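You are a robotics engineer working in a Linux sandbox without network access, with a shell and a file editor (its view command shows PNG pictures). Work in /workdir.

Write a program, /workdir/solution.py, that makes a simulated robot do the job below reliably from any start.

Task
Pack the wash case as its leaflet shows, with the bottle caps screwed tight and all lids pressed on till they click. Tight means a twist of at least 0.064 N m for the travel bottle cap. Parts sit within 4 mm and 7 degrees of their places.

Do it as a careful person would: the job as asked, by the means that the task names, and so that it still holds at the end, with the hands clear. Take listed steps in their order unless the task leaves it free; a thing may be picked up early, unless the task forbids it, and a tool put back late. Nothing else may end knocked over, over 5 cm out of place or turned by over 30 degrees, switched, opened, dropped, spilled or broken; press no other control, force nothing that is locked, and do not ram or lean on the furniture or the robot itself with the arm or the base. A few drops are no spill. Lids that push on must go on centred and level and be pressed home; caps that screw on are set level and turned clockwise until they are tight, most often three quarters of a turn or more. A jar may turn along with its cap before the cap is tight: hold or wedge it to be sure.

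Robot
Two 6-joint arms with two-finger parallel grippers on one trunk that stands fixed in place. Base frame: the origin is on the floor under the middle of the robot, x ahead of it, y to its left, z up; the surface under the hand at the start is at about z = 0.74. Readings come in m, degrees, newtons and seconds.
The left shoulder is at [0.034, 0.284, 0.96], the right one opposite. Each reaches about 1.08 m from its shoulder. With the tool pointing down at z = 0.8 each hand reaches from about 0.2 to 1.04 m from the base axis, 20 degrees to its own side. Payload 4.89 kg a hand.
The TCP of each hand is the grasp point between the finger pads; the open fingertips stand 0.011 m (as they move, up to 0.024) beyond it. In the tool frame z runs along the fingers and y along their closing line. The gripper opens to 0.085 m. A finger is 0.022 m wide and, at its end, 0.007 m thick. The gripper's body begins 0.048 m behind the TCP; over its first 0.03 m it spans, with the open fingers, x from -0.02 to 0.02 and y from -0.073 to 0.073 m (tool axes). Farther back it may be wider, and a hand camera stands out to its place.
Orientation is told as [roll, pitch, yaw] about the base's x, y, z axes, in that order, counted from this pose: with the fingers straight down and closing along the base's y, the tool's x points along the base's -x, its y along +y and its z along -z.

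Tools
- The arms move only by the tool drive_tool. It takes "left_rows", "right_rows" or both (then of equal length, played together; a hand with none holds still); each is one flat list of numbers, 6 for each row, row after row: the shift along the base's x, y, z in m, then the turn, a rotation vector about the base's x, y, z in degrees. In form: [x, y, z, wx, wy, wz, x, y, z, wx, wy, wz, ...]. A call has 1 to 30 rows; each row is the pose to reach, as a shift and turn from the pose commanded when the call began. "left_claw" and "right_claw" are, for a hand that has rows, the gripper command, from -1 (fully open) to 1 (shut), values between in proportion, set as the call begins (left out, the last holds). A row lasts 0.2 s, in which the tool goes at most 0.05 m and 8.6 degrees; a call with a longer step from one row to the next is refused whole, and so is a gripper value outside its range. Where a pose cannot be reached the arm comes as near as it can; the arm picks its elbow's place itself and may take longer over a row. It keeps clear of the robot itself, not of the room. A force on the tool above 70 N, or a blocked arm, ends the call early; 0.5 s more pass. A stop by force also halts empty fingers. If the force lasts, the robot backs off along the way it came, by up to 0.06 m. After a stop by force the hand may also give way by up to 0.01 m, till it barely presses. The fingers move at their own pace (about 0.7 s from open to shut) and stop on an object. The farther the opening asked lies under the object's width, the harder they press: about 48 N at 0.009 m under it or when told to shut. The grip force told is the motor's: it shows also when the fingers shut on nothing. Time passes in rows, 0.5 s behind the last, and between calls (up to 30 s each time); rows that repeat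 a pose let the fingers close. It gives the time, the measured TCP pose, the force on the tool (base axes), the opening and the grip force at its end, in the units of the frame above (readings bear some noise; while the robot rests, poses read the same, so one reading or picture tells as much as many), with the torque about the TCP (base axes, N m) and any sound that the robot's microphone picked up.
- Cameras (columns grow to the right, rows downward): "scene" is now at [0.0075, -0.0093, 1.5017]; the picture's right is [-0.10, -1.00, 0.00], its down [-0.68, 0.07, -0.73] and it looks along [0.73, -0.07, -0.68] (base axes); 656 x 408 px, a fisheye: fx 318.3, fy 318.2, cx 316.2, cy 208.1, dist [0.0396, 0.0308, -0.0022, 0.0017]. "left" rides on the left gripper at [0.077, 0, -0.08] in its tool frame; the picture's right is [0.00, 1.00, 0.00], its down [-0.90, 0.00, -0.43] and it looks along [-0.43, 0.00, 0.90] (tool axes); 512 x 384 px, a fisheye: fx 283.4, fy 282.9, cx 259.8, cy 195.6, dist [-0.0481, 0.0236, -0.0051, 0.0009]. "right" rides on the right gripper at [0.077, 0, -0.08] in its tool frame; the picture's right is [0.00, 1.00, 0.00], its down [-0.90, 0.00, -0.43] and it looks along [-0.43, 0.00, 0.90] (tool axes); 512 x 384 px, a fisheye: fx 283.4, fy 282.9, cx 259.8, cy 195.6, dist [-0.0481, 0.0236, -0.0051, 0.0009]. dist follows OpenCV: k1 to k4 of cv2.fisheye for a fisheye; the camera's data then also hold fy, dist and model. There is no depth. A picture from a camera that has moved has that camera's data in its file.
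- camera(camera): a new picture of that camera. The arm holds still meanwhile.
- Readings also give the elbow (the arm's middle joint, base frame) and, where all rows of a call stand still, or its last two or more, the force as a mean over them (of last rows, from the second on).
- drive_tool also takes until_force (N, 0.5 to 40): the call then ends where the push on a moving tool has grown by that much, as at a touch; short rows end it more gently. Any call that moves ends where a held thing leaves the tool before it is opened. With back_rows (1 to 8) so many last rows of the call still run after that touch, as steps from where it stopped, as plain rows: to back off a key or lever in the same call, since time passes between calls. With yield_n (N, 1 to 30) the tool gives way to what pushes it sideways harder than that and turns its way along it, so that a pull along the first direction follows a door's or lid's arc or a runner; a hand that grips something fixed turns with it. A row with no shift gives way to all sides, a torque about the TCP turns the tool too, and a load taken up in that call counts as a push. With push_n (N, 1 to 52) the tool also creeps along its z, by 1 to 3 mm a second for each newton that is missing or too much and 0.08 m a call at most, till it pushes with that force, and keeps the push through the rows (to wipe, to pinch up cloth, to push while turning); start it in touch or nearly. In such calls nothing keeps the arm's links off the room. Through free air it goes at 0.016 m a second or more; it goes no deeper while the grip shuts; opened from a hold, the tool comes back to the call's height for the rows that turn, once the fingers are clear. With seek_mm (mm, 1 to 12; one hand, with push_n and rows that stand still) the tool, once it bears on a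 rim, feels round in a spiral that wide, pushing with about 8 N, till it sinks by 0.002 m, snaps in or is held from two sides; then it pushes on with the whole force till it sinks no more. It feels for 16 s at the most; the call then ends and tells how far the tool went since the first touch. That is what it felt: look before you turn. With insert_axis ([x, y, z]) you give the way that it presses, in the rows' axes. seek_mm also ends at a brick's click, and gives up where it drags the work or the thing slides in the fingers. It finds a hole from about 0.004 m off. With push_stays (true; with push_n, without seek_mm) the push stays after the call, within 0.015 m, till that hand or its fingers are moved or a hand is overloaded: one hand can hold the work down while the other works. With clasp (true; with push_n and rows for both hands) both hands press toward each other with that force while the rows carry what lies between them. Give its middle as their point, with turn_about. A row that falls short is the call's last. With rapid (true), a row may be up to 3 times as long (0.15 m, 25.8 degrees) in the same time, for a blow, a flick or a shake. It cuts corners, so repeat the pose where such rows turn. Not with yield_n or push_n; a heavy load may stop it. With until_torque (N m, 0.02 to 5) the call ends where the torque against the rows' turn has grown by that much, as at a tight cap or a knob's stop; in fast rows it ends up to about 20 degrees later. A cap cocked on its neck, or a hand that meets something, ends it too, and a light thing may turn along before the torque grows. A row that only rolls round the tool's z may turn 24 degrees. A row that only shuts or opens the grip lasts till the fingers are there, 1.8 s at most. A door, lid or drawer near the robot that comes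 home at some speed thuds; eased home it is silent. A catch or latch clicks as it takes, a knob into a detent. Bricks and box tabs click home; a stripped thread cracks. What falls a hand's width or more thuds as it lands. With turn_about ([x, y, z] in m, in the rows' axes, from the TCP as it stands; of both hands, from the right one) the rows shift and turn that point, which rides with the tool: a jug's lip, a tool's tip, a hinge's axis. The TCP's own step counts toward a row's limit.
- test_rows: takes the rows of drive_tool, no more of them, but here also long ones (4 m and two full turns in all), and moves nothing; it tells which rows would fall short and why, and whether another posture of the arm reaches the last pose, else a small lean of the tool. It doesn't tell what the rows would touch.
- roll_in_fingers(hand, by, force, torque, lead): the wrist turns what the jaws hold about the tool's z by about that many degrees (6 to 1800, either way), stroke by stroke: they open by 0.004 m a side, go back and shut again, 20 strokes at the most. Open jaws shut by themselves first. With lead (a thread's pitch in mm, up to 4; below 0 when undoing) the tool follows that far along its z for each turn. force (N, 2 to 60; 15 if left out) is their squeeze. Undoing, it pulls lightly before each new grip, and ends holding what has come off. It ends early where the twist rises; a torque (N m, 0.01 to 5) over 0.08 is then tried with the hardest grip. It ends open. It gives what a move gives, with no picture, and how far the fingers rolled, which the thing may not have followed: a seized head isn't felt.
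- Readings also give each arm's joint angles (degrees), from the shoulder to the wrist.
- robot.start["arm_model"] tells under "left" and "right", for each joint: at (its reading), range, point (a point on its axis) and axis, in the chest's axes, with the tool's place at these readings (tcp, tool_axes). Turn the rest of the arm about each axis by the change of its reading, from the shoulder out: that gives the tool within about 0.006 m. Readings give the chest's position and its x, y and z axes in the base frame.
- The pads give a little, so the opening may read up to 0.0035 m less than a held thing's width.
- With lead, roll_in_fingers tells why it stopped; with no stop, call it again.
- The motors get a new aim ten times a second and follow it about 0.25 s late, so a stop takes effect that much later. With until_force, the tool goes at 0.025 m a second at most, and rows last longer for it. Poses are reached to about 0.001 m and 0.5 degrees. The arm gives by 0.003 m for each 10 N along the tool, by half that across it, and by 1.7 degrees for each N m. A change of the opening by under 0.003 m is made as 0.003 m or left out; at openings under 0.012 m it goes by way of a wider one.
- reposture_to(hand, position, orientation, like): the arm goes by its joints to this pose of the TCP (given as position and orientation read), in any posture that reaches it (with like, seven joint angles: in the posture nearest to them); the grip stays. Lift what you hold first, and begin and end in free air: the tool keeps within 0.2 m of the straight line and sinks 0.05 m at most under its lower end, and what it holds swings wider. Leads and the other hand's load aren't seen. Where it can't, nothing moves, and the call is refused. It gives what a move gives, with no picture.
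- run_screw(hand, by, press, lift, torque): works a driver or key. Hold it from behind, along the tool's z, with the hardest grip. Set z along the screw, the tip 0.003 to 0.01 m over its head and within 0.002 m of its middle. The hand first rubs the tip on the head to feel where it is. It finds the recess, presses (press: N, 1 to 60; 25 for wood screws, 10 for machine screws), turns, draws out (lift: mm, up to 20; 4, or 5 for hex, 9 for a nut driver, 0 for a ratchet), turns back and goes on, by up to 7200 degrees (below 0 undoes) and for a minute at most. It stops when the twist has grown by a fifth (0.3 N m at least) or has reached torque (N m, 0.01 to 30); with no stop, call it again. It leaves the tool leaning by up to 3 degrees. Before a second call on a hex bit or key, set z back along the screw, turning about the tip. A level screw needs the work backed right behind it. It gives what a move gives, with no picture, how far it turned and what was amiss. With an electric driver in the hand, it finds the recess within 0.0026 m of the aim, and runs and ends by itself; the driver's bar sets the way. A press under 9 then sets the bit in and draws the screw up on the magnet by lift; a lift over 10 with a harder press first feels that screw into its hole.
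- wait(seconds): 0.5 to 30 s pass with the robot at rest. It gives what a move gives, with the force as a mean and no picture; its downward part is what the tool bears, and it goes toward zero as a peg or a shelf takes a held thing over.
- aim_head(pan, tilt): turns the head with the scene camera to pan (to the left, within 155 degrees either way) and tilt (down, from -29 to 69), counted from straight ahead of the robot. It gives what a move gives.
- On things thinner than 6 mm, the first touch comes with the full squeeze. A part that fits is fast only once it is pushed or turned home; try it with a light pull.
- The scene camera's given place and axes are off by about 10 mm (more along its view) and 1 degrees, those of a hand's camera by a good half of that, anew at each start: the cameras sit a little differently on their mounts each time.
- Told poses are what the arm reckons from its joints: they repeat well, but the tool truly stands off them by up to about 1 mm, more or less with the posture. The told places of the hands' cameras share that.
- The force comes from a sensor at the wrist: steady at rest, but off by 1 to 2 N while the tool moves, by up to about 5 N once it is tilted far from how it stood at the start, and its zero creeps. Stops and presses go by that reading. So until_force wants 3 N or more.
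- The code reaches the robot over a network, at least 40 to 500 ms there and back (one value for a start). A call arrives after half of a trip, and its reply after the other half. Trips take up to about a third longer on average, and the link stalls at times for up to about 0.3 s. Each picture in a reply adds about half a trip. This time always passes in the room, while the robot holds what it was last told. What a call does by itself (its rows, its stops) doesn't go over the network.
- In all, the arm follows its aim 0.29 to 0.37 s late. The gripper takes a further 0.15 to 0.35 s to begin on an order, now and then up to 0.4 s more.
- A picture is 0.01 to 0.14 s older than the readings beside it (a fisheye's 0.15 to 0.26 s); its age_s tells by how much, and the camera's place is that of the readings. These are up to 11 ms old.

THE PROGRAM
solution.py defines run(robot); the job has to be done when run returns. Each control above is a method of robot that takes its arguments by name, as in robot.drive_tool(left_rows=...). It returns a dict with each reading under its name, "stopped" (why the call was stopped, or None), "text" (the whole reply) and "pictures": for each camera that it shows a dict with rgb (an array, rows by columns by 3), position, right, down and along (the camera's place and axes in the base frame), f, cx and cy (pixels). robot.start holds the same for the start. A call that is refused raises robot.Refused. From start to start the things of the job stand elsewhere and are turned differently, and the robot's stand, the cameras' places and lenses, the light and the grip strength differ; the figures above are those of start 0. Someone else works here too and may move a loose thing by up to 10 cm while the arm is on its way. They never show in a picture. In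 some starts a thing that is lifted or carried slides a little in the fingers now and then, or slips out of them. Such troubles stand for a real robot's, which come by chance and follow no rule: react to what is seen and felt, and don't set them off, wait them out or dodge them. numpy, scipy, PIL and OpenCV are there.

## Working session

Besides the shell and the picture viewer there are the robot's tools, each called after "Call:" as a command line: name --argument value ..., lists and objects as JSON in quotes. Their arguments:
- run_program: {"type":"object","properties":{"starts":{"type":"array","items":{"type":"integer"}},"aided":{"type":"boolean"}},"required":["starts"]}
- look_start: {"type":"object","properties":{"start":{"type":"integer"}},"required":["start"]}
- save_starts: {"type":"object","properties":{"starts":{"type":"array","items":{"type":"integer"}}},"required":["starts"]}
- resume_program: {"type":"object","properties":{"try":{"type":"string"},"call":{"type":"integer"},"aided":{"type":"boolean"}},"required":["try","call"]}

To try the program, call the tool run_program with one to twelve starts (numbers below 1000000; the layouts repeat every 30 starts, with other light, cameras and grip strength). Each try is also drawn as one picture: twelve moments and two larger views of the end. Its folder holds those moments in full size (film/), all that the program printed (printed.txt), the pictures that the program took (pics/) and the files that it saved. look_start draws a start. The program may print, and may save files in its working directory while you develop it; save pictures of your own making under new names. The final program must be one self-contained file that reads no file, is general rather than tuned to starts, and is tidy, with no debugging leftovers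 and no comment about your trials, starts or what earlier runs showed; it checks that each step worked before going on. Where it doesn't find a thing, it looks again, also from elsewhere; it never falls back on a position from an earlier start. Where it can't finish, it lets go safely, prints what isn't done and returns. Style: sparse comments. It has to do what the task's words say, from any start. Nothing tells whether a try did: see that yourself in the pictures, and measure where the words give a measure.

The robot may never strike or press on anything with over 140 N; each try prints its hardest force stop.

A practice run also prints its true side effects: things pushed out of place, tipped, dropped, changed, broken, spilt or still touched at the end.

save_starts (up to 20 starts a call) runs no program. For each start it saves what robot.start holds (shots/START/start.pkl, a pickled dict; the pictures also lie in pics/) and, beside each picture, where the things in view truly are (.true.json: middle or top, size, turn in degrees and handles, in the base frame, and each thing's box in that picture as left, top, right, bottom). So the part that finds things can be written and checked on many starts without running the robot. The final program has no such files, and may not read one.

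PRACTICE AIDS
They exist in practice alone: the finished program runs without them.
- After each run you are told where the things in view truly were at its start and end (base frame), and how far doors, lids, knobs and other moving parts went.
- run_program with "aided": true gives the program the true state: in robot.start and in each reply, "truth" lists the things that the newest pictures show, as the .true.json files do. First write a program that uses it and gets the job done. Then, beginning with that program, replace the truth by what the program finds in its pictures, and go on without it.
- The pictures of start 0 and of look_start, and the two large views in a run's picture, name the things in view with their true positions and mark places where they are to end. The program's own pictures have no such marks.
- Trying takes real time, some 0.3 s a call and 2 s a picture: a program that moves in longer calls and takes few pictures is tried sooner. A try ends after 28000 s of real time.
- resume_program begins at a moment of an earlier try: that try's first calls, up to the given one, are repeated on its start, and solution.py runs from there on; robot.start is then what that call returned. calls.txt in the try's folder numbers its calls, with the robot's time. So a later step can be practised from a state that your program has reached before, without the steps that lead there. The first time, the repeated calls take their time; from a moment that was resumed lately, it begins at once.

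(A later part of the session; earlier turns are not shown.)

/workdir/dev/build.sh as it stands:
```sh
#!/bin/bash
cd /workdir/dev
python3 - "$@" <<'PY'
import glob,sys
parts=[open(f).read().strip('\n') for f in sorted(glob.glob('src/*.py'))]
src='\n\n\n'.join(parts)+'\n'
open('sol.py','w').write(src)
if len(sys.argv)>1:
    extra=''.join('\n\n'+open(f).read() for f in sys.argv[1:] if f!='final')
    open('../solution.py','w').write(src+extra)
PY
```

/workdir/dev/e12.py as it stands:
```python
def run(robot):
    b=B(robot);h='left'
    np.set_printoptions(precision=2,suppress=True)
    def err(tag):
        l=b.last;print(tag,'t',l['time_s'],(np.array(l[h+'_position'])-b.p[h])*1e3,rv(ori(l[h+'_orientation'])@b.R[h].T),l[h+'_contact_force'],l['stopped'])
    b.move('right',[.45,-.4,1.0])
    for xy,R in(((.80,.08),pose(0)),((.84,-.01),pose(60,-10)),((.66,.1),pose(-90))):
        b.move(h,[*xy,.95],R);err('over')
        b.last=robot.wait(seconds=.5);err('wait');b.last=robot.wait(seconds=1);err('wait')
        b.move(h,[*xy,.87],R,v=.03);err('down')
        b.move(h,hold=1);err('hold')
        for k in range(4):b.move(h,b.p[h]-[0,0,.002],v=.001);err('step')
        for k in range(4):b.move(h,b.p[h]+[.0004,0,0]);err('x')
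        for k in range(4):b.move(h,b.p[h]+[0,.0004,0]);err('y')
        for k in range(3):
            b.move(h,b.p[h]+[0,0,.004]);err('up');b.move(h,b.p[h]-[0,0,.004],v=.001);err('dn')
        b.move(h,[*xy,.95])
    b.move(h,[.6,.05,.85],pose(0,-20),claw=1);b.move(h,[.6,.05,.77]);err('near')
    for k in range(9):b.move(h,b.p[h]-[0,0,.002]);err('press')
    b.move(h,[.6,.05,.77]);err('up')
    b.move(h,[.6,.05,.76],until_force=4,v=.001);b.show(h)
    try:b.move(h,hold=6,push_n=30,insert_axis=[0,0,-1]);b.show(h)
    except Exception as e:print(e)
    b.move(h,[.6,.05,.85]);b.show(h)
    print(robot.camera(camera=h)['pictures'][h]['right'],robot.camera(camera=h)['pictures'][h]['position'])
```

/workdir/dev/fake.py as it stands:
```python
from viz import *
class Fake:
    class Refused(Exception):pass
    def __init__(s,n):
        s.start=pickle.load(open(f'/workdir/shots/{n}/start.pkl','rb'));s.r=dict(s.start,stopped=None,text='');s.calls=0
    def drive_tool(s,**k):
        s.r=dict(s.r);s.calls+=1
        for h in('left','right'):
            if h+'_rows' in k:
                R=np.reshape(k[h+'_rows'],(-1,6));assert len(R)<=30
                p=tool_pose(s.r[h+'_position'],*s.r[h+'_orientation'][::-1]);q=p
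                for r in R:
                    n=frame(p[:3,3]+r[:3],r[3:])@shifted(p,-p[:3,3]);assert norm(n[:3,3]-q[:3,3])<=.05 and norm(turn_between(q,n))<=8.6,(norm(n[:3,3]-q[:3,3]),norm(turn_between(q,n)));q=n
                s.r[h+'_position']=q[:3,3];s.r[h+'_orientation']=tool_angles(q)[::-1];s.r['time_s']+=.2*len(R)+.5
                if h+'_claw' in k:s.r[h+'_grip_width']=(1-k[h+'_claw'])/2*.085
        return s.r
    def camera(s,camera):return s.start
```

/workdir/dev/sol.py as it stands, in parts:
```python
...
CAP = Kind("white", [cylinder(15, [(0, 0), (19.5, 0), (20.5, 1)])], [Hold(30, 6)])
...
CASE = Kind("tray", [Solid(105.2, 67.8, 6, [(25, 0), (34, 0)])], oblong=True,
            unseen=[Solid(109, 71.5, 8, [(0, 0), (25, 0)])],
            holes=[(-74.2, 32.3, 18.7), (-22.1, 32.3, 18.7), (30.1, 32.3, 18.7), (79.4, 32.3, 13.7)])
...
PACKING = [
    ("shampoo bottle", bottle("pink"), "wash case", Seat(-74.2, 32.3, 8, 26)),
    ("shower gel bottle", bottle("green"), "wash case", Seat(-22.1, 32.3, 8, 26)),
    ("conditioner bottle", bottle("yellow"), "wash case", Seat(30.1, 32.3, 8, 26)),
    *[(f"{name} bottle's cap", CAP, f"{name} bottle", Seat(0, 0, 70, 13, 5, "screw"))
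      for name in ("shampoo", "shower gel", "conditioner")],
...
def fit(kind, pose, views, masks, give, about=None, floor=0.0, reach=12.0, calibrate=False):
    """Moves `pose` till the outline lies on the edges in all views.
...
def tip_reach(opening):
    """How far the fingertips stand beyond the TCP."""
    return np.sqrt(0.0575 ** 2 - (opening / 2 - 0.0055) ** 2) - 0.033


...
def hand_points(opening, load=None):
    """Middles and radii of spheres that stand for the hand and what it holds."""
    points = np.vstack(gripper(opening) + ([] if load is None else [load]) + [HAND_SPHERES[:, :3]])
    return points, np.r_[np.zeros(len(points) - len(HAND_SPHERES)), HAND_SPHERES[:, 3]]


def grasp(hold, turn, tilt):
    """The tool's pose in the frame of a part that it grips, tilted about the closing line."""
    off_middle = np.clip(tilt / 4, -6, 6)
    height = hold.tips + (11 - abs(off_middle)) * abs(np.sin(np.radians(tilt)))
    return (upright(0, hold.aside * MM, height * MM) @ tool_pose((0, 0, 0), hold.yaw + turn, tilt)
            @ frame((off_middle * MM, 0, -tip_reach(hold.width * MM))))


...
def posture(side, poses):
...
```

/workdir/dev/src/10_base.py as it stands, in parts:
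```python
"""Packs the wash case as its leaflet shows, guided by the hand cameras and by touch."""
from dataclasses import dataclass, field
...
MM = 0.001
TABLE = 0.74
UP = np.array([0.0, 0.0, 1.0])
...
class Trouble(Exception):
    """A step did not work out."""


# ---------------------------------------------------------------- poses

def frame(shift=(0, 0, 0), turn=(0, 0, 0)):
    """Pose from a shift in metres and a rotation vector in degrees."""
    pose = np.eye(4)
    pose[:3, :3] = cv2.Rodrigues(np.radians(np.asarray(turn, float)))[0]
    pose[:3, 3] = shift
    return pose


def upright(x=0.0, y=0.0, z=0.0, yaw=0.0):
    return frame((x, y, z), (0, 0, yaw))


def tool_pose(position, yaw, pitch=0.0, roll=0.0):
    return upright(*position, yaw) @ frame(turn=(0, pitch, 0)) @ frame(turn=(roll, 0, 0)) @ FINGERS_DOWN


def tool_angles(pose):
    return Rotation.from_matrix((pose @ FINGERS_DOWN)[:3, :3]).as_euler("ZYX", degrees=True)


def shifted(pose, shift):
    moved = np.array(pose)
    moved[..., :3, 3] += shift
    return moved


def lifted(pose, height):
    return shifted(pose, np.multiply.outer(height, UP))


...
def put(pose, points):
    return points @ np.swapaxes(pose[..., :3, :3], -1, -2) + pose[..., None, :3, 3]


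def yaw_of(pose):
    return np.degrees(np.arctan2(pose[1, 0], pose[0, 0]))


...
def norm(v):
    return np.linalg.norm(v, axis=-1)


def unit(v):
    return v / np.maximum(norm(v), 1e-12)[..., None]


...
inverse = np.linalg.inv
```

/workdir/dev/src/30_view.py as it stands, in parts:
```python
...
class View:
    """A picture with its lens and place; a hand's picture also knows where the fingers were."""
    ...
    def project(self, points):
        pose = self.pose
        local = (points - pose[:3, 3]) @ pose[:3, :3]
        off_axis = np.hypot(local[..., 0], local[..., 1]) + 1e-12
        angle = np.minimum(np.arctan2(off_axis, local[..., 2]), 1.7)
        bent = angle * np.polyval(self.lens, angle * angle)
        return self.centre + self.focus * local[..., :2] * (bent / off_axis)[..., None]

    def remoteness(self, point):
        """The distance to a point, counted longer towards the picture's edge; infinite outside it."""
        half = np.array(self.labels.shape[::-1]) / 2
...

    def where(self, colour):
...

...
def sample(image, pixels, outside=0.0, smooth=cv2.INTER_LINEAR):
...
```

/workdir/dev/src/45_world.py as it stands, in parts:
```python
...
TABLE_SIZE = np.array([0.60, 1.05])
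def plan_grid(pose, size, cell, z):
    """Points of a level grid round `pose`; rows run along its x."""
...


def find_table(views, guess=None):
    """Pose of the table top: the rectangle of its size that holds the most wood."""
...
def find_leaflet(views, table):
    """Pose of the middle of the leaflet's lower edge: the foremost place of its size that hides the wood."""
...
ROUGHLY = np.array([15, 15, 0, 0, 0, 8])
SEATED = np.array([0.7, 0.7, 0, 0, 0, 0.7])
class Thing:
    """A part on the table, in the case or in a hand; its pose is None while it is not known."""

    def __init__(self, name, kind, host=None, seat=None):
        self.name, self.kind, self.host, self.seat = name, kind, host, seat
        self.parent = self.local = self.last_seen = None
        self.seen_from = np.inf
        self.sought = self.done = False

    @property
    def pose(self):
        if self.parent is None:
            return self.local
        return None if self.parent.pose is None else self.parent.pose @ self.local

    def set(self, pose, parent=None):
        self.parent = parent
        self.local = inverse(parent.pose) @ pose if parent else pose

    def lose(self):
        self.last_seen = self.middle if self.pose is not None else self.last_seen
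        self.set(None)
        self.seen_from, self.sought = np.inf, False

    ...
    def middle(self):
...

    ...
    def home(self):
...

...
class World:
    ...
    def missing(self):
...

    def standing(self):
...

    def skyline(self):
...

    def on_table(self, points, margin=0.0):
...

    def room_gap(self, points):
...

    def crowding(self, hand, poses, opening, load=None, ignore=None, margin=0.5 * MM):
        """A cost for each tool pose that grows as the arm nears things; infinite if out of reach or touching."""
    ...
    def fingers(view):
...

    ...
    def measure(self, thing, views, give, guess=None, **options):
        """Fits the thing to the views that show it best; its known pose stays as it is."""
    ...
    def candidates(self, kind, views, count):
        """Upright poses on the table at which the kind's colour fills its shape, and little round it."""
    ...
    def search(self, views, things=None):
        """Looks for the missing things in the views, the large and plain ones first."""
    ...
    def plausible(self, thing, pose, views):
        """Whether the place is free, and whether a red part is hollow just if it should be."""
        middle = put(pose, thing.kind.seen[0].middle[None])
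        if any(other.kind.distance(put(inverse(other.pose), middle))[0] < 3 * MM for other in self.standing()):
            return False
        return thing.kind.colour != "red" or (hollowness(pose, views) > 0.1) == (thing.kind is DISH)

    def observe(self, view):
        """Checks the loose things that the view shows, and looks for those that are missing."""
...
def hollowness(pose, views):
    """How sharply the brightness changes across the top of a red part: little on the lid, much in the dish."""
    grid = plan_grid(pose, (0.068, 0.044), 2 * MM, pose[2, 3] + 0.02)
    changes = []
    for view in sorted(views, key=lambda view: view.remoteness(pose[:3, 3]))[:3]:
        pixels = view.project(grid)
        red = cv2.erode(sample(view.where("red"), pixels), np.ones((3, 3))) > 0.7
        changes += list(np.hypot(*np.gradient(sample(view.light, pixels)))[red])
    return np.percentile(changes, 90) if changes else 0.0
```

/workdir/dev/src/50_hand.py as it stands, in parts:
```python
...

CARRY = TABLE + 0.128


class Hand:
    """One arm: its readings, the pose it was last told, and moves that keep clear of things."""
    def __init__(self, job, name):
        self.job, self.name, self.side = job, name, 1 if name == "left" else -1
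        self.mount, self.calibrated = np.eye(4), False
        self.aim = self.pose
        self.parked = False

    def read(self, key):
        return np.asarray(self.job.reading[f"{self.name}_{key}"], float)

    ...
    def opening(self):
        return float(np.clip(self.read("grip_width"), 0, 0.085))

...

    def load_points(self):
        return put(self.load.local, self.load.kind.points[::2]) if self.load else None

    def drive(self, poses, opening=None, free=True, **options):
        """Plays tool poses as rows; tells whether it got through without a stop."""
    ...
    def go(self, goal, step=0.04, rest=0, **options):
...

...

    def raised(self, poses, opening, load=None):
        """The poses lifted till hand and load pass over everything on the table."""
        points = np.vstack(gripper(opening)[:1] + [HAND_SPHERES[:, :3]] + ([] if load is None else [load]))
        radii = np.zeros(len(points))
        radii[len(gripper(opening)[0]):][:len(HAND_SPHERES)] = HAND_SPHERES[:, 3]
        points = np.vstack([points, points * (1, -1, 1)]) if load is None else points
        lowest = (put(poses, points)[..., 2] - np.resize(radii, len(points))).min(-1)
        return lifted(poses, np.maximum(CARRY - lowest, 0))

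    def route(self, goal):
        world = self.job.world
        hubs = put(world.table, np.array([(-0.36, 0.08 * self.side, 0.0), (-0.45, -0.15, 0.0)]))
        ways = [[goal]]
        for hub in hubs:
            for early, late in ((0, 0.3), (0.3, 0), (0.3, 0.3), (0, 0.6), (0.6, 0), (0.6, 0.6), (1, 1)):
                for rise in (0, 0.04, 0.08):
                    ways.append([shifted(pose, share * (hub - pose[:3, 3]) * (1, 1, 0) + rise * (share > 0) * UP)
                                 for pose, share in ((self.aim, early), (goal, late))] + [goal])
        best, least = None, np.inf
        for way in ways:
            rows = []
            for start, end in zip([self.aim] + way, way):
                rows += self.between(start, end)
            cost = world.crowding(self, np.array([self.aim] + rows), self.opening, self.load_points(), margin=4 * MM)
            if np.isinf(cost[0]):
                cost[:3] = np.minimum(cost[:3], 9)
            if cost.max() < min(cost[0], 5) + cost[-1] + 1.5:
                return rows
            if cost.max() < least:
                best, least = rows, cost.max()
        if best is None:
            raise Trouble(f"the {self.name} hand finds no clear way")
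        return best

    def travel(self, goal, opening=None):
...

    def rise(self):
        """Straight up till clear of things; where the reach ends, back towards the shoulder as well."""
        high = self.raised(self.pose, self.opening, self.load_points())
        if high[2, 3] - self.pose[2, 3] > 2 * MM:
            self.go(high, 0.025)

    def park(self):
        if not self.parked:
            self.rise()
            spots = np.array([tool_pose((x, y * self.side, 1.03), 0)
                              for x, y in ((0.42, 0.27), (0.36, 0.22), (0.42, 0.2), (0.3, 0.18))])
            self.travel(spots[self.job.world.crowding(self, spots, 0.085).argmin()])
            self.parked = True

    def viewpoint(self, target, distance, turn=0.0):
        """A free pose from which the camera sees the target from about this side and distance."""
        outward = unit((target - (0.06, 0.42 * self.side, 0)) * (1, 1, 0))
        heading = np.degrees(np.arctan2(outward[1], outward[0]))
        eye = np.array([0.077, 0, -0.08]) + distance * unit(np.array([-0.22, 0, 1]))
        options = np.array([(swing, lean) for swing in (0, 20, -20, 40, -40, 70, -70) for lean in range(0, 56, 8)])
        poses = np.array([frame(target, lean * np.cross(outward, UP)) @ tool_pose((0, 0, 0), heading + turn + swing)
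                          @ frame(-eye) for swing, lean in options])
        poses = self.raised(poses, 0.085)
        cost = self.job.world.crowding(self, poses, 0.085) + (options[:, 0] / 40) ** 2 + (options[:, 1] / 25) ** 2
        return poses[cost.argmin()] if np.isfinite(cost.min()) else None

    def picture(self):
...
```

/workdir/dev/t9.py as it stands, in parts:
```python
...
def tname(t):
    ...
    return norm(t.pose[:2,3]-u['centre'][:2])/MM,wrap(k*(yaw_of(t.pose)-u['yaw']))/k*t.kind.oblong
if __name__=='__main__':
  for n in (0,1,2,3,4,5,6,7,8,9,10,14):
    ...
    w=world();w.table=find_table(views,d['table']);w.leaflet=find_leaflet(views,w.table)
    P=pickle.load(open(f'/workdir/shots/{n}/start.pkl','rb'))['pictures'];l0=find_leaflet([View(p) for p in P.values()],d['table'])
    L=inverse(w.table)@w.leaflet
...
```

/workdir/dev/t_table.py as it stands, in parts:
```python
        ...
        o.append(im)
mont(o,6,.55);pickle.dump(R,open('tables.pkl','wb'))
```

```bash
cd /workdir/dev; python3 - <<'E'
p='src/45_world.py';s=open(p).read()
a=s.index("    changes = []")
s=s[:a]+'''    for view in sorted(views, key=lambda view: view.remoteness(pose[:3, 3])):
        pixels = view.project(grid)
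        red = cv2.erode(sample(view.where("red"), pixels), np.ones((3, 3))) > 0.7
        if red.mean() > 0.35:
            return np.percentile(np.hypot(*np.gradient(sample(view.light, pixels)))[red], 90)
    return 0.0
'''
s=s.replace("hollowness(pose, views) > 0.1)","hollowness(pose, views) > 0.12)")
open(p,'w').write(s)

p='src/50_hand.py';s=open(p).read()
s=s.replace("CARRY = TABLE + 0.128\n\n\n","")
a=s.index("    def raised(");b=s.index("    def route(")
s=s[:a]+'''    def raised(self, poses, opening, load=None):
        """The poses, lifted till hand and load pass over everything on the table."""
        points, radii = hand_points(opening, load)
        lowest = (put(poses, points)[..., 2] - radii).min(-1)
        return lifted(poses, np.maximum(self.job.world.skyline() - lowest, 0))

'''+s[b:]
s=s.replace('''            cost = world.crowding(self, np.array([self.aim] + rows), self.opening, self.load_points(), margin=4 * MM)
''','''            rows = [*self.raised(np.array(rows[:-1] or rows), self.opening, load), goal]
            cost = world.crowding(self, np.array([self.aim] + rows), self.opening, load, margin=4 * MM)
''').replace('''        world = self.job.world
        hubs''','''        world, load = self.job.world, self.load_points()
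        hubs''')
s=s.replace('''        self.parked = False
        if not self.drive(self.route''','''        self.parked = False
        self.rise()
        if not self.drive(self.route''')
a=s.index("    def rise(");b=s.index("    def park(")
s=s[:a]+'''    def rise(self):
        high = self.raised(self.pose, self.opening, self.load_points())
        if high[2, 3] - self.pose[2, 3] > 4 * MM:
            self.go(lifted(self.aim, high[2, 3] - self.aim[2, 3]), 0.02)

'''+s[b:]
s=s.replace('''            self.rise()
            spots''','''            spots''')
s=s.replace('''        poses = self.raised(poses, 0.085)
        cost = self.job.world.crowding(self, poses, 0.085) + (options[:, 0] / 40) ** 2 + (options[:, 1] / 25) ** 2
''','''        poses = self.raised(poses, self.opening, self.load_points())
        cost = self.job.world.crowding(self, poses, self.opening, self.load_points())
        cost += (options[:, 0] / 40) ** 2 + (options[:, 1] / 25) ** 2
''')
s=s.replace('''    @property
    def load(self):''','''    @property
    def wrench(self):
        return np.r_[self.read("contact_force"), self.read("ft_torque")]

    @property
    def load(self):''')
s=s.replace('''        return float(np.clip(self.read("grip_width"), 0, 0.085))''','''        return round(float(np.clip(self.read("grip_width"), 0, 0.085)), 4)''')
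open(p,'w').write(s)
E
cat > src/55_plan.py <<'E'
# ---------------------------------------------------------------- choosing hands and grips

TILTS = sorted(range(-48, 49, 6), key=abs)
YAWS = np.array([upright(yaw=yaw) for yaw in range(0, 360, 10)])


@dataclass
class Plan:
    """Which hand takes a part, and how: the tool's pose in the part's frame."""
    hand: Hand
    hold: Hold
    grasp: np.ndarray
    cost: float


def wide(hold):
    return min(hold.width + 14, 85) * MM


def ajar(hold):
    return min(hold.width + 4.5, 85) * MM


def turns(kind):
    return YAWS[::18] if kind.oblong else YAWS


def work_cost(hand, poses, opening, load=None, ignore=None):
    """The cost of coming down to each tool pose from above, and of leaving it again."""
    world = hand.job.world
    cost = world.crowding(hand, poses, opening, ignore=ignore)
    fine = np.isfinite(cost)
    high = hand.raised(poses[fine], opening, load)
    cost[fine] += world.crowding(hand, high, opening, ignore=ignore)
    cost[fine] += world.crowding(hand, lifted(poses[fine], 0.015), opening, ignore=ignore) / 2
    camera_low = np.maximum(-poses[:, 2, 0], 0)
    across_body = np.maximum(-hand.side * poses[:, 1, 3] - 0.1, 0)
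    return cost + (camera_low / 0.25) ** 2 + (across_body / 0.2) ** 2


def best_placing(hand, part, hold, local, goals):
    """The cheapest of the goal poses for a part that sits at `local` in the hand, and its cost."""
    load = put(local, part.kind.points[::2])
    cost = work_cost(hand, goals @ inverse(local), ajar(hold), load, part)
    return goals[cost.argmin()], cost.min()


def plan_transfer(hands, part, goals):
    best = Plan(None, None, None, np.inf)
    for tilt in TILTS:
        for hand in hands:
            for hold in part.kind.holds:
                cost = (tilt / 14) ** 2 + hold.cost + 0.7 * hand.parked
                if cost >= best.cost:
                    continue
                grasps = np.array([grasp(hold, yaw_of(turn), tilt) for turn in turns(part.kind)])
                loads = put(inverse(grasps), part.kind.points[::2])
                for group in ([0], [1]) if part.kind.oblong else (slice(None),):
                    picking = work_cost(hand, part.pose @ grasps[group], wide(hold), loads[group][0])
                    chosen = grasps[group][picking.argmin()]
                    if cost + picking.min() < best.cost:
                        total = cost + picking.min() + best_placing(hand, part, hold, inverse(chosen), goals)[1]
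                        if total < best.cost:
                            best = Plan(hand, hold, chosen, total)
    return best if best.hand else None


def plan_stroke(hands, cap):
    """A hand, its tilt, and the tool yaws from and to which it can turn the cap in one go."""
    hold = CAP.holds[0]
    best, least = None, np.inf
    for tilt in TILTS[:9]:
        for hand in hands:
            poses = cap.pose @ YAWS[::-1] @ grasp(hold, 0, tilt)
            cost = hand.job.world.crowding(hand, poses, ajar(hold) + 4 * MM, ignore=cap)
            wrists = posture(hand.side, poses).wrist
            for first in np.flatnonzero(work_cost(hand, poses, wide(hold), ignore=cap) < 12):
                order = np.roll(np.arange(len(poses)), -first)
                going = (cost[order[1:]] < 6) & (np.abs(np.diff(wrists[order])) < 40)
                steps = np.argmin(np.r_[going, False])
                total = (tilt / 10) ** 2 + 120 / max(steps, 1) + 0.7 * hand.parked + cost[order[:steps + 1]].mean()
                if steps >= 4 and total < least:
                    best, least = (hand, inverse(cap.pose) @ poses[first], 10 * steps), total
        if least < 6:
            break
    return best


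def plan_press(hands, lid):
    """A hand, and its pose with the edge of the shut fingertips on the middle of the lid."""
    best, least = None, np.inf
    for tilt in TILTS:
        for hand in hands:
            cost = (tilt / 10) ** 2 + 1.5 * hand.parked
            if cost < least:
                edge = frame((11 * MM * np.sign(tilt), 0, -tip_reach(0)))
                poses = YAWS @ tool_pose((0, 0, lid.kind.height), 0, tilt) @ edge
                cost += work_cost(hand, lid.pose @ poses, 0.0, ignore=lid)
                if cost.min() < least:
                    best, least = (hand, poses[cost.argmin()]), cost.min()
    return best
E
cat > src/60_job.py <<'E'
# ---------------------------------------------------------------- the job

# How far a held part is expected to be off: as it was gripped, and after it slid in the fingers.
GRIPPED = np.array([1.0, 1.0, 0.3, 0.3, 0.3, 0.4])
SLID = np.array([5, 5, 5, 6, 6, 3])


class Job:
    def __init__(self, robot):
        self.robot, self.reading = robot, robot.start
        self.sounds = ""
        things = {"wash case": Thing("wash case", CASE)}
        for name, kind, host, seat in PACKING:
            things[name] = Thing(name, kind, things[host], seat)
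        self.case, *self.parts = things.values()
        self.world = World(list(things.values()))
        self.hands = [Hand(self, "right"), Hand(self, "left")]

    def note(self, reading):
        self.reading = reading
        self.sounds += "".join(line for line in reading["text"].splitlines() if "heard" in line)

    def use(self, hand):
        for other in self.hands:
            if other is not hand:
                other.park()

    # ------------------------------------------------------------ looking

    def view_of(self, hand, target, distance, turn=0.0):
        """A picture of the target, in a list that is empty if the hand cannot get there."""
        pose = hand.viewpoint(target, distance, turn)
        if pose is None:
            return []
        self.use(hand)
        hand.travel(pose)
        return [hand.picture()]

    def survey(self):
        world, pictures = self.world, self.robot.start["pictures"]
        first = [View(pictures["scene"])] + [View(pictures[hand.name], hand) for hand in self.hands]
        for pan in (0, -45, 45, None):
            world.table = find_table(first)
            if world.table is not None:
                break
            if pan is None:
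                raise Trouble("the table is not in sight")
            self.note(self.robot.aim_head(pan=pan, tilt=40))
            first.append(View(self.robot.camera(camera="scene")["pictures"]["scene"]))
        world.leaflet = find_leaflet(first, world.table)
        views = []
        for hand in self.hands:
            views += self.calibrate(hand, first)
            world.table = find_table(views + first[:len(views) < 8], world.table)
        world.leaflet = find_leaflet(views, world.table)
        world.search(views)

    def calibrate(self, hand, first):
        """Finds how the hand's camera sits on its mount, from pictures of the case; gives them."""
        world, case = self.world, self.case
        spots = [(-0.1, 0.3), (0.08, 0.3)] if hand.side > 0 else [(0.03, -0.2), (-0.1, -0.33)]
        for attempt in range(4):
            hand.mount, hand.calibrated = np.eye(4), False
            far = [view for x, y in spots for view in self.view_of(hand, (world.table @ upright(x, y))[:3, 3], 0.33)]
            guesses = world.candidates(CASE, far if attempt else first + far, 1) or [world.table]
            near = self.view_of(hand, guesses[0][:3, 3] + CASE.height * UP, 0.31)
            guesses = [guess @ turn for guess in world.candidates(CASE, near, 1) for turn in turns(CASE)] if near else []
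            fits = [world.measure(case, near, np.array([15, 15, 6, 1, 1, 6]), guess, reach=10) for guess in guesses]
            if not any(found.sure for found in fits):
                continue
            pose = max(fits, key=lambda found: found.matched).pose
            pose = upright(*pose[:2, 3], TABLE, yaw_of(pose))
            for turn in (-100, 0, 100):
                near += self.view_of(hand, pose[:3, 3] + CASE.height * UP, 0.21, turn)
            for views, reach in ((near, 24), (near + far, 8)):
                masks = [world.fingers(view) for view in views]
                pose = fit(CASE, pose, views, masks, ROUGHLY, reach=reach, calibrate=True).pose
                hand.calibrated = True
            checks = [world.measure(case, [view], 0 * ROUGHLY, pose, reach=2) for view in near]
            if len(near) >= 3 and all(check.sure for check in checks):
                return far + near
        raise Trouble(f"the {hand.name} camera does not find the wash case")

    def find(self, *wanted):
        """Looks round for things that are missing: the wanted ones, and those not looked for yet."""
        world = self.world
        lacking = [thing for thing in world.missing() if thing in wanted or not thing.sought]
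        spots = [(thing.last_seen, 0.3, 0) for thing in lacking if thing.last_seen is not None]
        spots += [((world.table @ upright(x, y))[:3, 3], distance, turn) for distance, turn in ((0.3, 0), (0.25, 110))
                  for x, y in ((-0.14, 0.33), (0.1, 0.35), (-0.14, 0), (-0.14, -0.33), (0.1, -0.33))]
        for target, distance, turn in spots:
            if all(thing.local is not None for thing in lacking):
                break
            hand = max(self.hands, key=lambda hand: 9 * bool(hand.load) + hand.side * target[1] - 0.15 * hand.parked)
            for view in self.view_of(hand, target, distance, turn):
                world.observe(view)
        for thing in lacking:
            thing.sought = True
        for thing in wanted:
            if thing.pose is None:
                raise Trouble(f"the {thing.name} is not to be found")

    def look(self, hand, *wanted):
        """Takes a picture and updates what it shows; a wanted thing must not have moved far."""
        before = [thing.pose for thing in wanted]
        view = hand.picture()
        if hand.load:
            self.check_load(hand, view)
        self.world.observe(view)
        for thing, pose in zip(wanted, before):
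            if thing.pose is None or norm(put(thing.pose, thing.kind.points) - put(pose, thing.kind.points)).max() > 0.012:
                raise Moved(f"the {thing.name} has moved")
        return view

    def check_load(self, hand, view):
        """Makes sure that the part is still held, and measures how it sits in the fingers."""
        part = hand.load
        if not hand.holds(part.hold):
            part.lose()
            raise Trouble(f"the {part.name} slipped out of the fingers")
        steady = self.world.measure(part, [view], GRIPPED, reach=4)
        slid = self.world.measure(part, [view], SLID, reach=18)
        found = slid if slid.share > steady.share + 0.1 else steady
        if found.share > 0.4:
            part.set(found.pose, hand)

    # ------------------------------------------------------------ carrying

    def homes(self, part):
        return lifted(part.home @ turns(part.kind), (part.seat.loose + 1) * MM)

    def free_spots(self, part, around):
        """Poses on the table, near a point, at which the part stands clear of everything."""
        world = self.world
        grid = plan_grid(world.table, TABLE_SIZE, 0.025, TABLE).reshape(-1, 3)
        grid = grid[world.on_table(grid, 0.7 * part.kind.radius + 0.02)]
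        gap = world.room_gap(grid)
        for thing in world.standing():
            if thing is not part:
                gap = np.minimum(gap, thing.kind.distance(put(inverse(thing.pose), grid + 0.01 * UP)))
        grid = grid[np.argsort(norm(grid - around) + 9 * np.maximum(part.kind.radius + 0.025 - gap, 0))[:6]]
        return np.array([upright(*spot) @ turn for spot in grid for turn in YAWS[::3]])

    def pick(self, part, plan):
        hand, hold = plan.hand, plan.hold
        self.use(hand)
        hand.travel(hand.raised(part.pose @ plan.grasp, wide(hold)), wide(hold))
        self.look(hand, part)
        low = part.pose @ plan.grasp
        if np.isinf(work_cost(hand, low[None], wide(hold))[0]):
            raise Moved(f"something stands in the way of the {part.name}")
        hand.go(hand.raised(low, wide(hold)))
        if not hand.go(low, 0.005, rest=2, until_force=7):
            raise Trouble(f"the fingers met something beside the {part.name}")
        hand.grip((hold.width - part.kind.squeeze) * MM, free=False)
        if not hand.holds(hold):
            hand.grip(wide(hold))
            part.lose()
            raise Trouble(f"the fingers missed the {part.name}")
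        part.hold = hold
        part.set(part.pose, hand)
        part.local[1, 3] -= put(part.local, np.array([[0, 0, (hold.tips + 5) * MM]]))[0, 1]
        hand.rise(rest=2)
        self.look(hand)

    def release(self, hand, parent):
        part = hand.load
        part.set(part.pose, parent)
        hand.aim = hand.pose if self.reading["stopped"] else hand.aim
        hand.grip(ajar(part.hold), free=False)

    def set_down(self, hand, goals):
        """Puts the held part on the table, at the best of the goals."""
        part = hand.load
        goal, cost = best_placing(hand, part, part.hold, part.local, goals)
        if np.isinf(cost):
            raise Trouble(f"there is no place to put down the {part.name}")
        hand.travel(hand.raised(goal @ inverse(part.local), hand.opening, hand.load_points()))
        self.look(hand)
        low = goal @ inverse(part.local)
        if hand.go(lifted(low, 0.008), 0.005, until_force=5):
            hand.go(lifted(low, -0.006), 0.0015, free=False, until_force=5)
        self.release(hand, None)
        part.set(goal)
        hand.rise(rest=2)
        self.look(hand)

    def place(self, hand):
        """Sets the held part into its place; where it lands on a rim, lifts it and tries beside."""
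        part = hand.load
        seat, guess = part.seat, Centring(part)
        self.find(self.case)
        goal, cost = best_placing(hand, part, part.hold, part.local, self.homes(part))
        if np.isinf(cost):
            self.set_down(hand, self.free_spots(part, part.middle))
            raise Trouble(f"the {part.name} cannot be put in as it is held")
        turn = upright(yaw=yaw_of(inverse(part.home) @ goal))

        def tool_at(height):
            return lifted(guess.apply(part.home @ turn) @ inverse(part.local), height * MM)

        hand.travel(shifted(hand.raised(tool_at(0), hand.opening, hand.load_points()), peek(tool_at(0))))
        self.look(hand, self.case)
        if np.isinf(work_cost(hand, tool_at(seat.loose + 1)[None], ajar(part.hold), ignore=part)[0]):
            raise Moved(f"something stands in the way of the {part.name}")
        hand.go(hand.raised(tool_at(0), hand.opening, hand.load_points()))
        for _ in range(12):
            if not hand.go(tool_at(seat.rim + 24), 0.012, rest=2):
                raise Trouble(f"the {part.name} met something above its place")
            self.refine(part.host, self.look(hand, self.case))
            hand.go(tool_at(seat.rim + 4), 0.005, rest=2, until_force=6)
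            hand.go(tool_at(seat.rim + 2.5), rest=1)
            free = hand.wrench
            hand.go(tool_at(seat.rim - 3.5), 0.0015, rest=3, free=False)
            felt = hand.wrench - free
            if felt[2] < 3.5 or seat.rim - 3.5 < seat.loose + 2:
                hand.go(tool_at(seat.loose - 3.5), 0.0015, rest=1, free=False, until_force=5)
                if part.pose[2, 3] < part.home[2, 3] + (seat.loose + min(2.2, seat.rim)) * MM:
                    self.release(hand, part.host)
                    part.local = inverse(part.host.pose) @ lifted(part.home @ turn, bool(seat.fasten) * seat.loose * MM)
                    return
            guess.blocked(felt, part.home[2, 3] + seat.rim * MM - hand.pose[2, 3], part.pose[:3, 3] - hand.pose[:3, 3])
            hand.go(lifted(hand.aim, 0.01), 0.005)
        raise Trouble(f"the {part.name} does not go in")

    def refine(self, thing, view):
        """Measures a packed part more closely; tells how well it matched."""
        if thing.parent is None:
            return None
        found = self.world.measure(thing, [view], SEATED, reach=4)
        if found.sure:
            thing.set(found.pose, thing.parent)
        return found

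    def bring(self, part):
        hand = next((hand for hand in self.hands if hand.load is part), None)
        if hand is None:
            self.find(self.case, part)
            plan = plan_transfer(self.hands, part, self.homes(part))
            if plan is None:
                self.stage(part)
            self.pick(part, plan)
            hand = plan.hand
        self.place(hand)
        hand.rise(rest=2)
        found = self.refine(part, self.look(hand))
        if found.absent:
            part.lose()
            raise Trouble(f"the {part.name} is not in its place")

    def stage(self, part):
        """Moves a part that no grip can take straight to its place to where both hands reach it well."""
        spots = self.free_spots(part, (self.world.table @ upright(-0.2, -0.1 if part.middle[1] < 0 else 0.15))[:3, 3])
        plan = plan_transfer(self.hands, part, spots)
        if plan is None:
            raise Trouble(f"the {part.name} cannot be gripped where it is")
        self.pick(part, plan)
        self.set_down(plan.hand, spots)
        raise Moved(f"the {part.name} is to be gripped anew")

    # ------------------------------------------------------------ fastening

    def screw(self, cap):
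        """Turns the cap stroke by stroke, pressing down so that the bottle is wedged, till it is tight."""
        plan = plan_stroke(self.hands, cap)
        if plan is None:
            raise Trouble(f"no hand can turn the {cap.name}")
        hand, grip, span = plan
        hold, pressing = CAP.holds[0], {"push_n": 19, "insert_axis": [0, 0, -1], "free": False}
        clear = ajar(hold) + 4 * MM
        self.use(hand)
        hand.travel(hand.raised(cap.pose @ grip, wide(hold)), wide(hold))
        self.refine(cap, self.look(hand, self.case))

        def tool_at(angle):
            return cap.pose @ upright(yaw=-angle) @ grip

        if not hand.go(tool_at(0), 0.005, rest=2, until_force=7):
            raise Trouble(f"the fingers met something beside the {cap.name}")
        turned = 0
        while turned < 1100:
            free = hand.wrench[5]
            hand.grip(0.0, free=False)
            if not hand.holds(hold):
                hand.grip(wide(hold))
                cap.lose()
                raise Trouble(f"the fingers missed the {cap.name}")
            hand.drive([hand.aim] * 4, **pressing)
            top, twists, angle = hand.pose[2, 3], [0.0], 0
            while angle < span and min(twists[-2:]) < 0.1:
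                angles = np.linspace(angle, min(angle + 48, span), 7)[1:]
                rows = [tool_at(a) for a in angles]
                went = hand.drive(rows + rows[-1:] * 2, until_torque=0.2, **pressing)
                twists.append(hand.wrench[5] - free if went else 0.2)
                angle = angles[-1]
            turned += angle
            sunk = top - hand.pose[2, 3]
            hand.grip(clear)
            cap.set(lifted(cap.pose, -sunk), cap.parent)
            if min(twists[-2:]) >= 0.1:
                if cap.pose[2, 3] > cap.home[2, 3] + 2.2 * MM:
                    raise Trouble(f"the {cap.name} binds before it is down")
                cap.set(cap.home, cap.parent)
                return
            hand.drive([tool_at(a) for a in np.linspace(angle, 0, int(angle / 8) + 2)] + [tool_at(0)] * 2)
        raise Trouble(f"the {cap.name} does not get tight")

    def press(self, lid):
        """Presses the lid's middle with the shut fingers, harder each time, till it clicks."""
        plan = plan_press(self.hands, lid)
        if plan is None:
            raise Trouble(f"no hand can press the {lid.name}")
        hand, touch = plan
        self.use(hand)
        hand.travel(hand.raised(lid.pose @ touch, 0.0), 0.0)
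        self.look(hand, self.case)
        if hand.go(lifted(lid.pose @ touch, 0.006), 0.005, until_force=6):
            hand.go(lifted(lid.pose @ touch, -0.006), 0.0015, free=False, until_force=5)
        for force in (20, 32, 43, 52, 52):
            if "snap" not in self.sounds:
                hand.drive([hand.aim] * 6, free=False, push_n=force, insert_axis=[0, 0, -1])
        height = hand.pose[2, 3] - (lid.pose @ touch)[2, 3]
        hand.go(lifted(hand.aim, 0.035), 0.01)
        if "snap" not in self.sounds or height > 2.5 * MM:
            raise Trouble(f"the {lid.name} does not click home")
        lid.set(lifted(lid.pose, lid.home[2, 3] - lid.pose[2, 3]), lid.host)

    # ------------------------------------------------------------ the whole

    def pack(self, part):
        for attempts_left in reversed(range(8)):
            try:
                if part.parent is not part.host:
                    self.sounds = ""
                    self.bring(part)
                if part.seat.fasten:
                    self.find(self.case)
                    (self.screw if part.seat.fasten == "screw" else self.press)(part)
                part.done = True
                return
            except Trouble as trouble:
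                print(f"{trouble}; {'trying again' if attempts_left else 'giving up'}")
                if not attempts_left:
                    raise

    def finish(self):
        """Puts down whatever is still held, and takes the hands out of the way."""
        for hand in sorted(self.hands, key=lambda hand: hand.parked):
            try:
                if hand.load:
                    self.set_down(hand, self.free_spots(hand.load, hand.load.middle))
                hand.park()
            except (Trouble, self.robot.Refused) as trouble:
                print(trouble)


def peek(tool):
    """A level shift that lets the camera of a tilted hand see past the part that it holds."""
    return -0.08 * max(tool[2, 0], 0) * unit(tool[:3, 0] * (1, 1, 0))


class Centring:
    """Where a part's place is likeliest to be, against where it was seen, given the tries that met a rim."""

    def __init__(self, part):
        steps = np.arange(-3, 3.1, 0.25)
        grid = np.meshgrid(steps, steps, steps[::2] if part.kind.oblong else [0.0])
        self.offsets = np.stack(grid, -1).reshape(-1, 3)
        self.belief = (1 + (norm(self.offsets * (1, 1, 1.5)) / 0.8) ** 2) ** -2.0
        self.radius, self.covers = part.kind.radius, bool(part.seat.fasten)

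    @property
    def best(self):
        return self.offsets[self.belief.argmax()]

    def apply(self, pose):
        x, y, round_ = self.best * MM
        return shifted(pose @ upright(yaw=np.degrees(round_ / self.radius)), (x, y, 0))

    def blocked(self, wrench, rim_height, foot):
        force, torque = wrench[:3], wrench[3:]
        away = self.offsets - self.best
        self.belief *= 1 - 0.92 * np.exp(-(norm(away) / 0.75) ** 4)
        if force[2] > 3:
            contact = (np.array([-torque[1], torque[0]]) + rim_height * force[:2]) / force[2] - foot[:2]
            towards = contact / max(norm(contact), 0.012) * (1 if self.covers else -1)
            self.belief *= 1 + 0.75 * unit(away[:, :2]) @ towards


def run(robot):
    job = Job(robot)
    try:
        job.survey()
        for part in job.parts:
            job.pack(part)
    except (Trouble, robot.Refused) as trouble:
        print(f"Stopped: {trouble}.")
    if job.world.leaflet is not None:
        job.finish()
    left = [part.name for part in job.parts if not part.done]
    print("Not done: " + ", ".join(left) + "." if left else "The wash case is packed and shut.")
E
python3 - <<'E'
p='/workdir/dev/src/10_base.py';s=open(p).read()
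s=s.replace('''    """A step did not work out."""
''','''    """A step did not work out."""


class Moved(Trouble):
    """Things no longer stand as they did when the step was planned."""
''');open(p,'w').write(s)
p='/workdir/dev/src/45_world.py';s=open(p).read()
s=s.replace("self.parent = self.local = self.last_seen = None","self.parent = self.local = self.last_seen = self.hold = None");open(p,'w').write(s)
p='/workdir/dev/src/50_hand.py';s=open(p).read()
s=s.replace("def rise(self):","def rise(self, rest=0):").replace("self.aim[2, 3]), 0.02)","self.aim[2, 3]), 0.02, rest)")
s=s.replace('''    def load_points(self):''','''    def holds(self, hold):
        return self.read("grasp_force") > 6 and abs(self.opening / MM - hold.width) < 4.5

    def load_points(self):''')
open(p,'w').write(s)
E
./build.sh; cat > t11.py <<'E'
# planner on all layouts from the truth
from t9 import *
from fake import Fake
from reach import things
tables=pickle.load(open('tables.pkl','rb'))
def setup(n):
    job=Job(Fake(n));w=job.world;P=job.robot.start['pictures'];V=[View(p) for p in P.values()]
    w.table=shifted(find_table(V),(.012,0,0));w.leaflet=find_leaflet(V,w.table)
    T=list(things(n))
    for t in w.things:
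        u=[u for u in T if u['name']==tname(t)][0];T.remove(u);t.set(upright(*u['centre'][:2],TABLE,u['yaw']))
    return job
if __name__=='__main__':
  for n in map(int,sys.argv[1:]):
    job=setup(n);s='';t0=time.time()
    for part in job.parts:
        p=plan_transfer(job.hands,part,job.homes(part))
        if p is None:s+=f' {part.name}:NONE'
        else:
            s+=f" {p.hand.name[0]}{tool_angles(p.grasp)[1]:.0f}({p.cost:.0f})"
            for h in job.hands:h.parked=h is not p.hand
        part.set(lifted(part.home,part.seat.loose*MM*bool(part.seat.fasten)),part.host)
        if part.seat.fasten=='screw':
            q=plan_stroke(job.hands,part);s+='[NONE]' if q is None else f"[{q[0].name[0]}{tool_angles(q[1])[1]:.0f}:{q[2]}]"
        if part.seat.fasten=='press':
            q=plan_press(job.hands,part);s+='[NONE]' if q is None else f"[{q[0].name[0]}{tool_angles(q[1])[1]:.0f}]"
        part.set(part.home,part.host)
    print(n,s.replace('-0(','0(').replace('-0:','0:').replace('-0]','0]'),round(time.time()-t0))
E
cat reach.py | head -20; python3 t11.py 0 14
```

```text
import json,glob,numpy as np
def things(s):
    T=[]
    for f in glob.glob(f'/workdir/shots/{s}/pics/*.true.json'):
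        for t in json.load(open(f))['things']:
            if not any(u['name']==t['name'] and u['centre']==t['centre'] for u in T):T.append(t)
    return T
if __name__=='__main__':
  for s in range(30):
    T=things(s);c=[t for t in T if t['name']=='wash case'][0];a=np.radians(c['yaw'])
    S=np.array([(-74.2,32.3),(-22.1,32.3),(30.1,32.3),(79.4,32.4),(-74.2,-31.1),(-19.1,-31.1),(54.1,-31.1),(0,0)])/1e3
    P=S@np.array([[np.cos(a),np.sin(a)],[-np.sin(a),np.cos(a)]])+c['centre'][:2]
    r=lambda P,k:np.hypot(P[...,0]-.06,P[...,1]-.42*k)*1e3
    far=[(t['name'][:9],int(r(np.array(t['centre']),1)),int(r(np.array(t['centre']),-1))) for t in T if min(r(np.array(t['centre']),1),r(np.array(t['centre']),-1))>905]
    lf=[(t['centre'],t['yaw']) for t in T if 'leaf' in t['name']]
    print(s,len(T),int(c['yaw']),'L',r(P,1).astype(int),'R',r(P,-1).astype(int),far,lf)
0  l12(1) l0(0) l6(0) l0(0)[l0:330] l18(2)[l0:320] l12(2)[l0:330] l12(1) r6(2) r0(1) r0(0)[r0] l0(1)[l0] l6(5) r0(2) r6(5)[r0] r0(0)[r0] 3
14  l6(0) l12(1) l18(2) l24(3)[l0:320] l12(1)[l-12:130] l12(1)[l-18:120] l24(3) l0(0) l24(3) l0(0)[l0] l36(12)[l0] l0(5) r-6(2) r-6(6)[r6] r42(10)[l6] 4
```

```bash
cd /workdir; ls; ls dev dev/src; wc -l dev/src/*; cat dev/build.sh
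```

```text
dev
lay.py
lay2.py
pics
runs
shots
solution.py
start0
dev:
ba.py
build.sh
cam.py
col0.py
data.py
e1.py
e10.py
e11.py
e12.py
e2.py
e3.py
e4.py
e5.py
e6.py
e7.py
e8.py
e9.py
fake.py
hist.py
k0left.npy
kin.py
leaf.py
lib0.py
lib1.py
mont.py
reach.py
sol.py
src
survey.pkl
t1.py
t10.py
t11.py
t2.py
t3.py
t4.py
t5.py
t6.py
t7.py
t8.py
t9.py
t_table.py
tables.pkl
viz.py
x_survey.py

dev/src:
10_base.py
20_parts.py
30_view.py
35_fit.py
40_arm.py
45_world.py
50_hand.py
55_plan.py
60_job.py
   87 dev/src/10_base.py
  114 dev/src/20_parts.py
   97 dev/src/30_view.py
  129 dev/src/35_fit.py
   84 dev/src/40_arm.py
  269 dev/src/45_world.py
  137 dev/src/50_hand.py
  101 dev/src/55_plan.py
  401 dev/src/60_job.py
 1419 total
#!/bin/bash
cd /workdir/dev
python3 - "$@" <<'PY'
import glob,sys
parts=[open(f).read().strip('\n') for f in sorted(glob.glob('src/*.py'))]
src='\n\n\n'.join(parts)+'\n'
open('sol.py','w').write(src)
if len(sys.argv)>1:
    extra=''.join('\n\n'+open(f).read() for f in sys.argv[1:] if f!='final')
    open('../solution.py','w').write(src+extra)
PY
```

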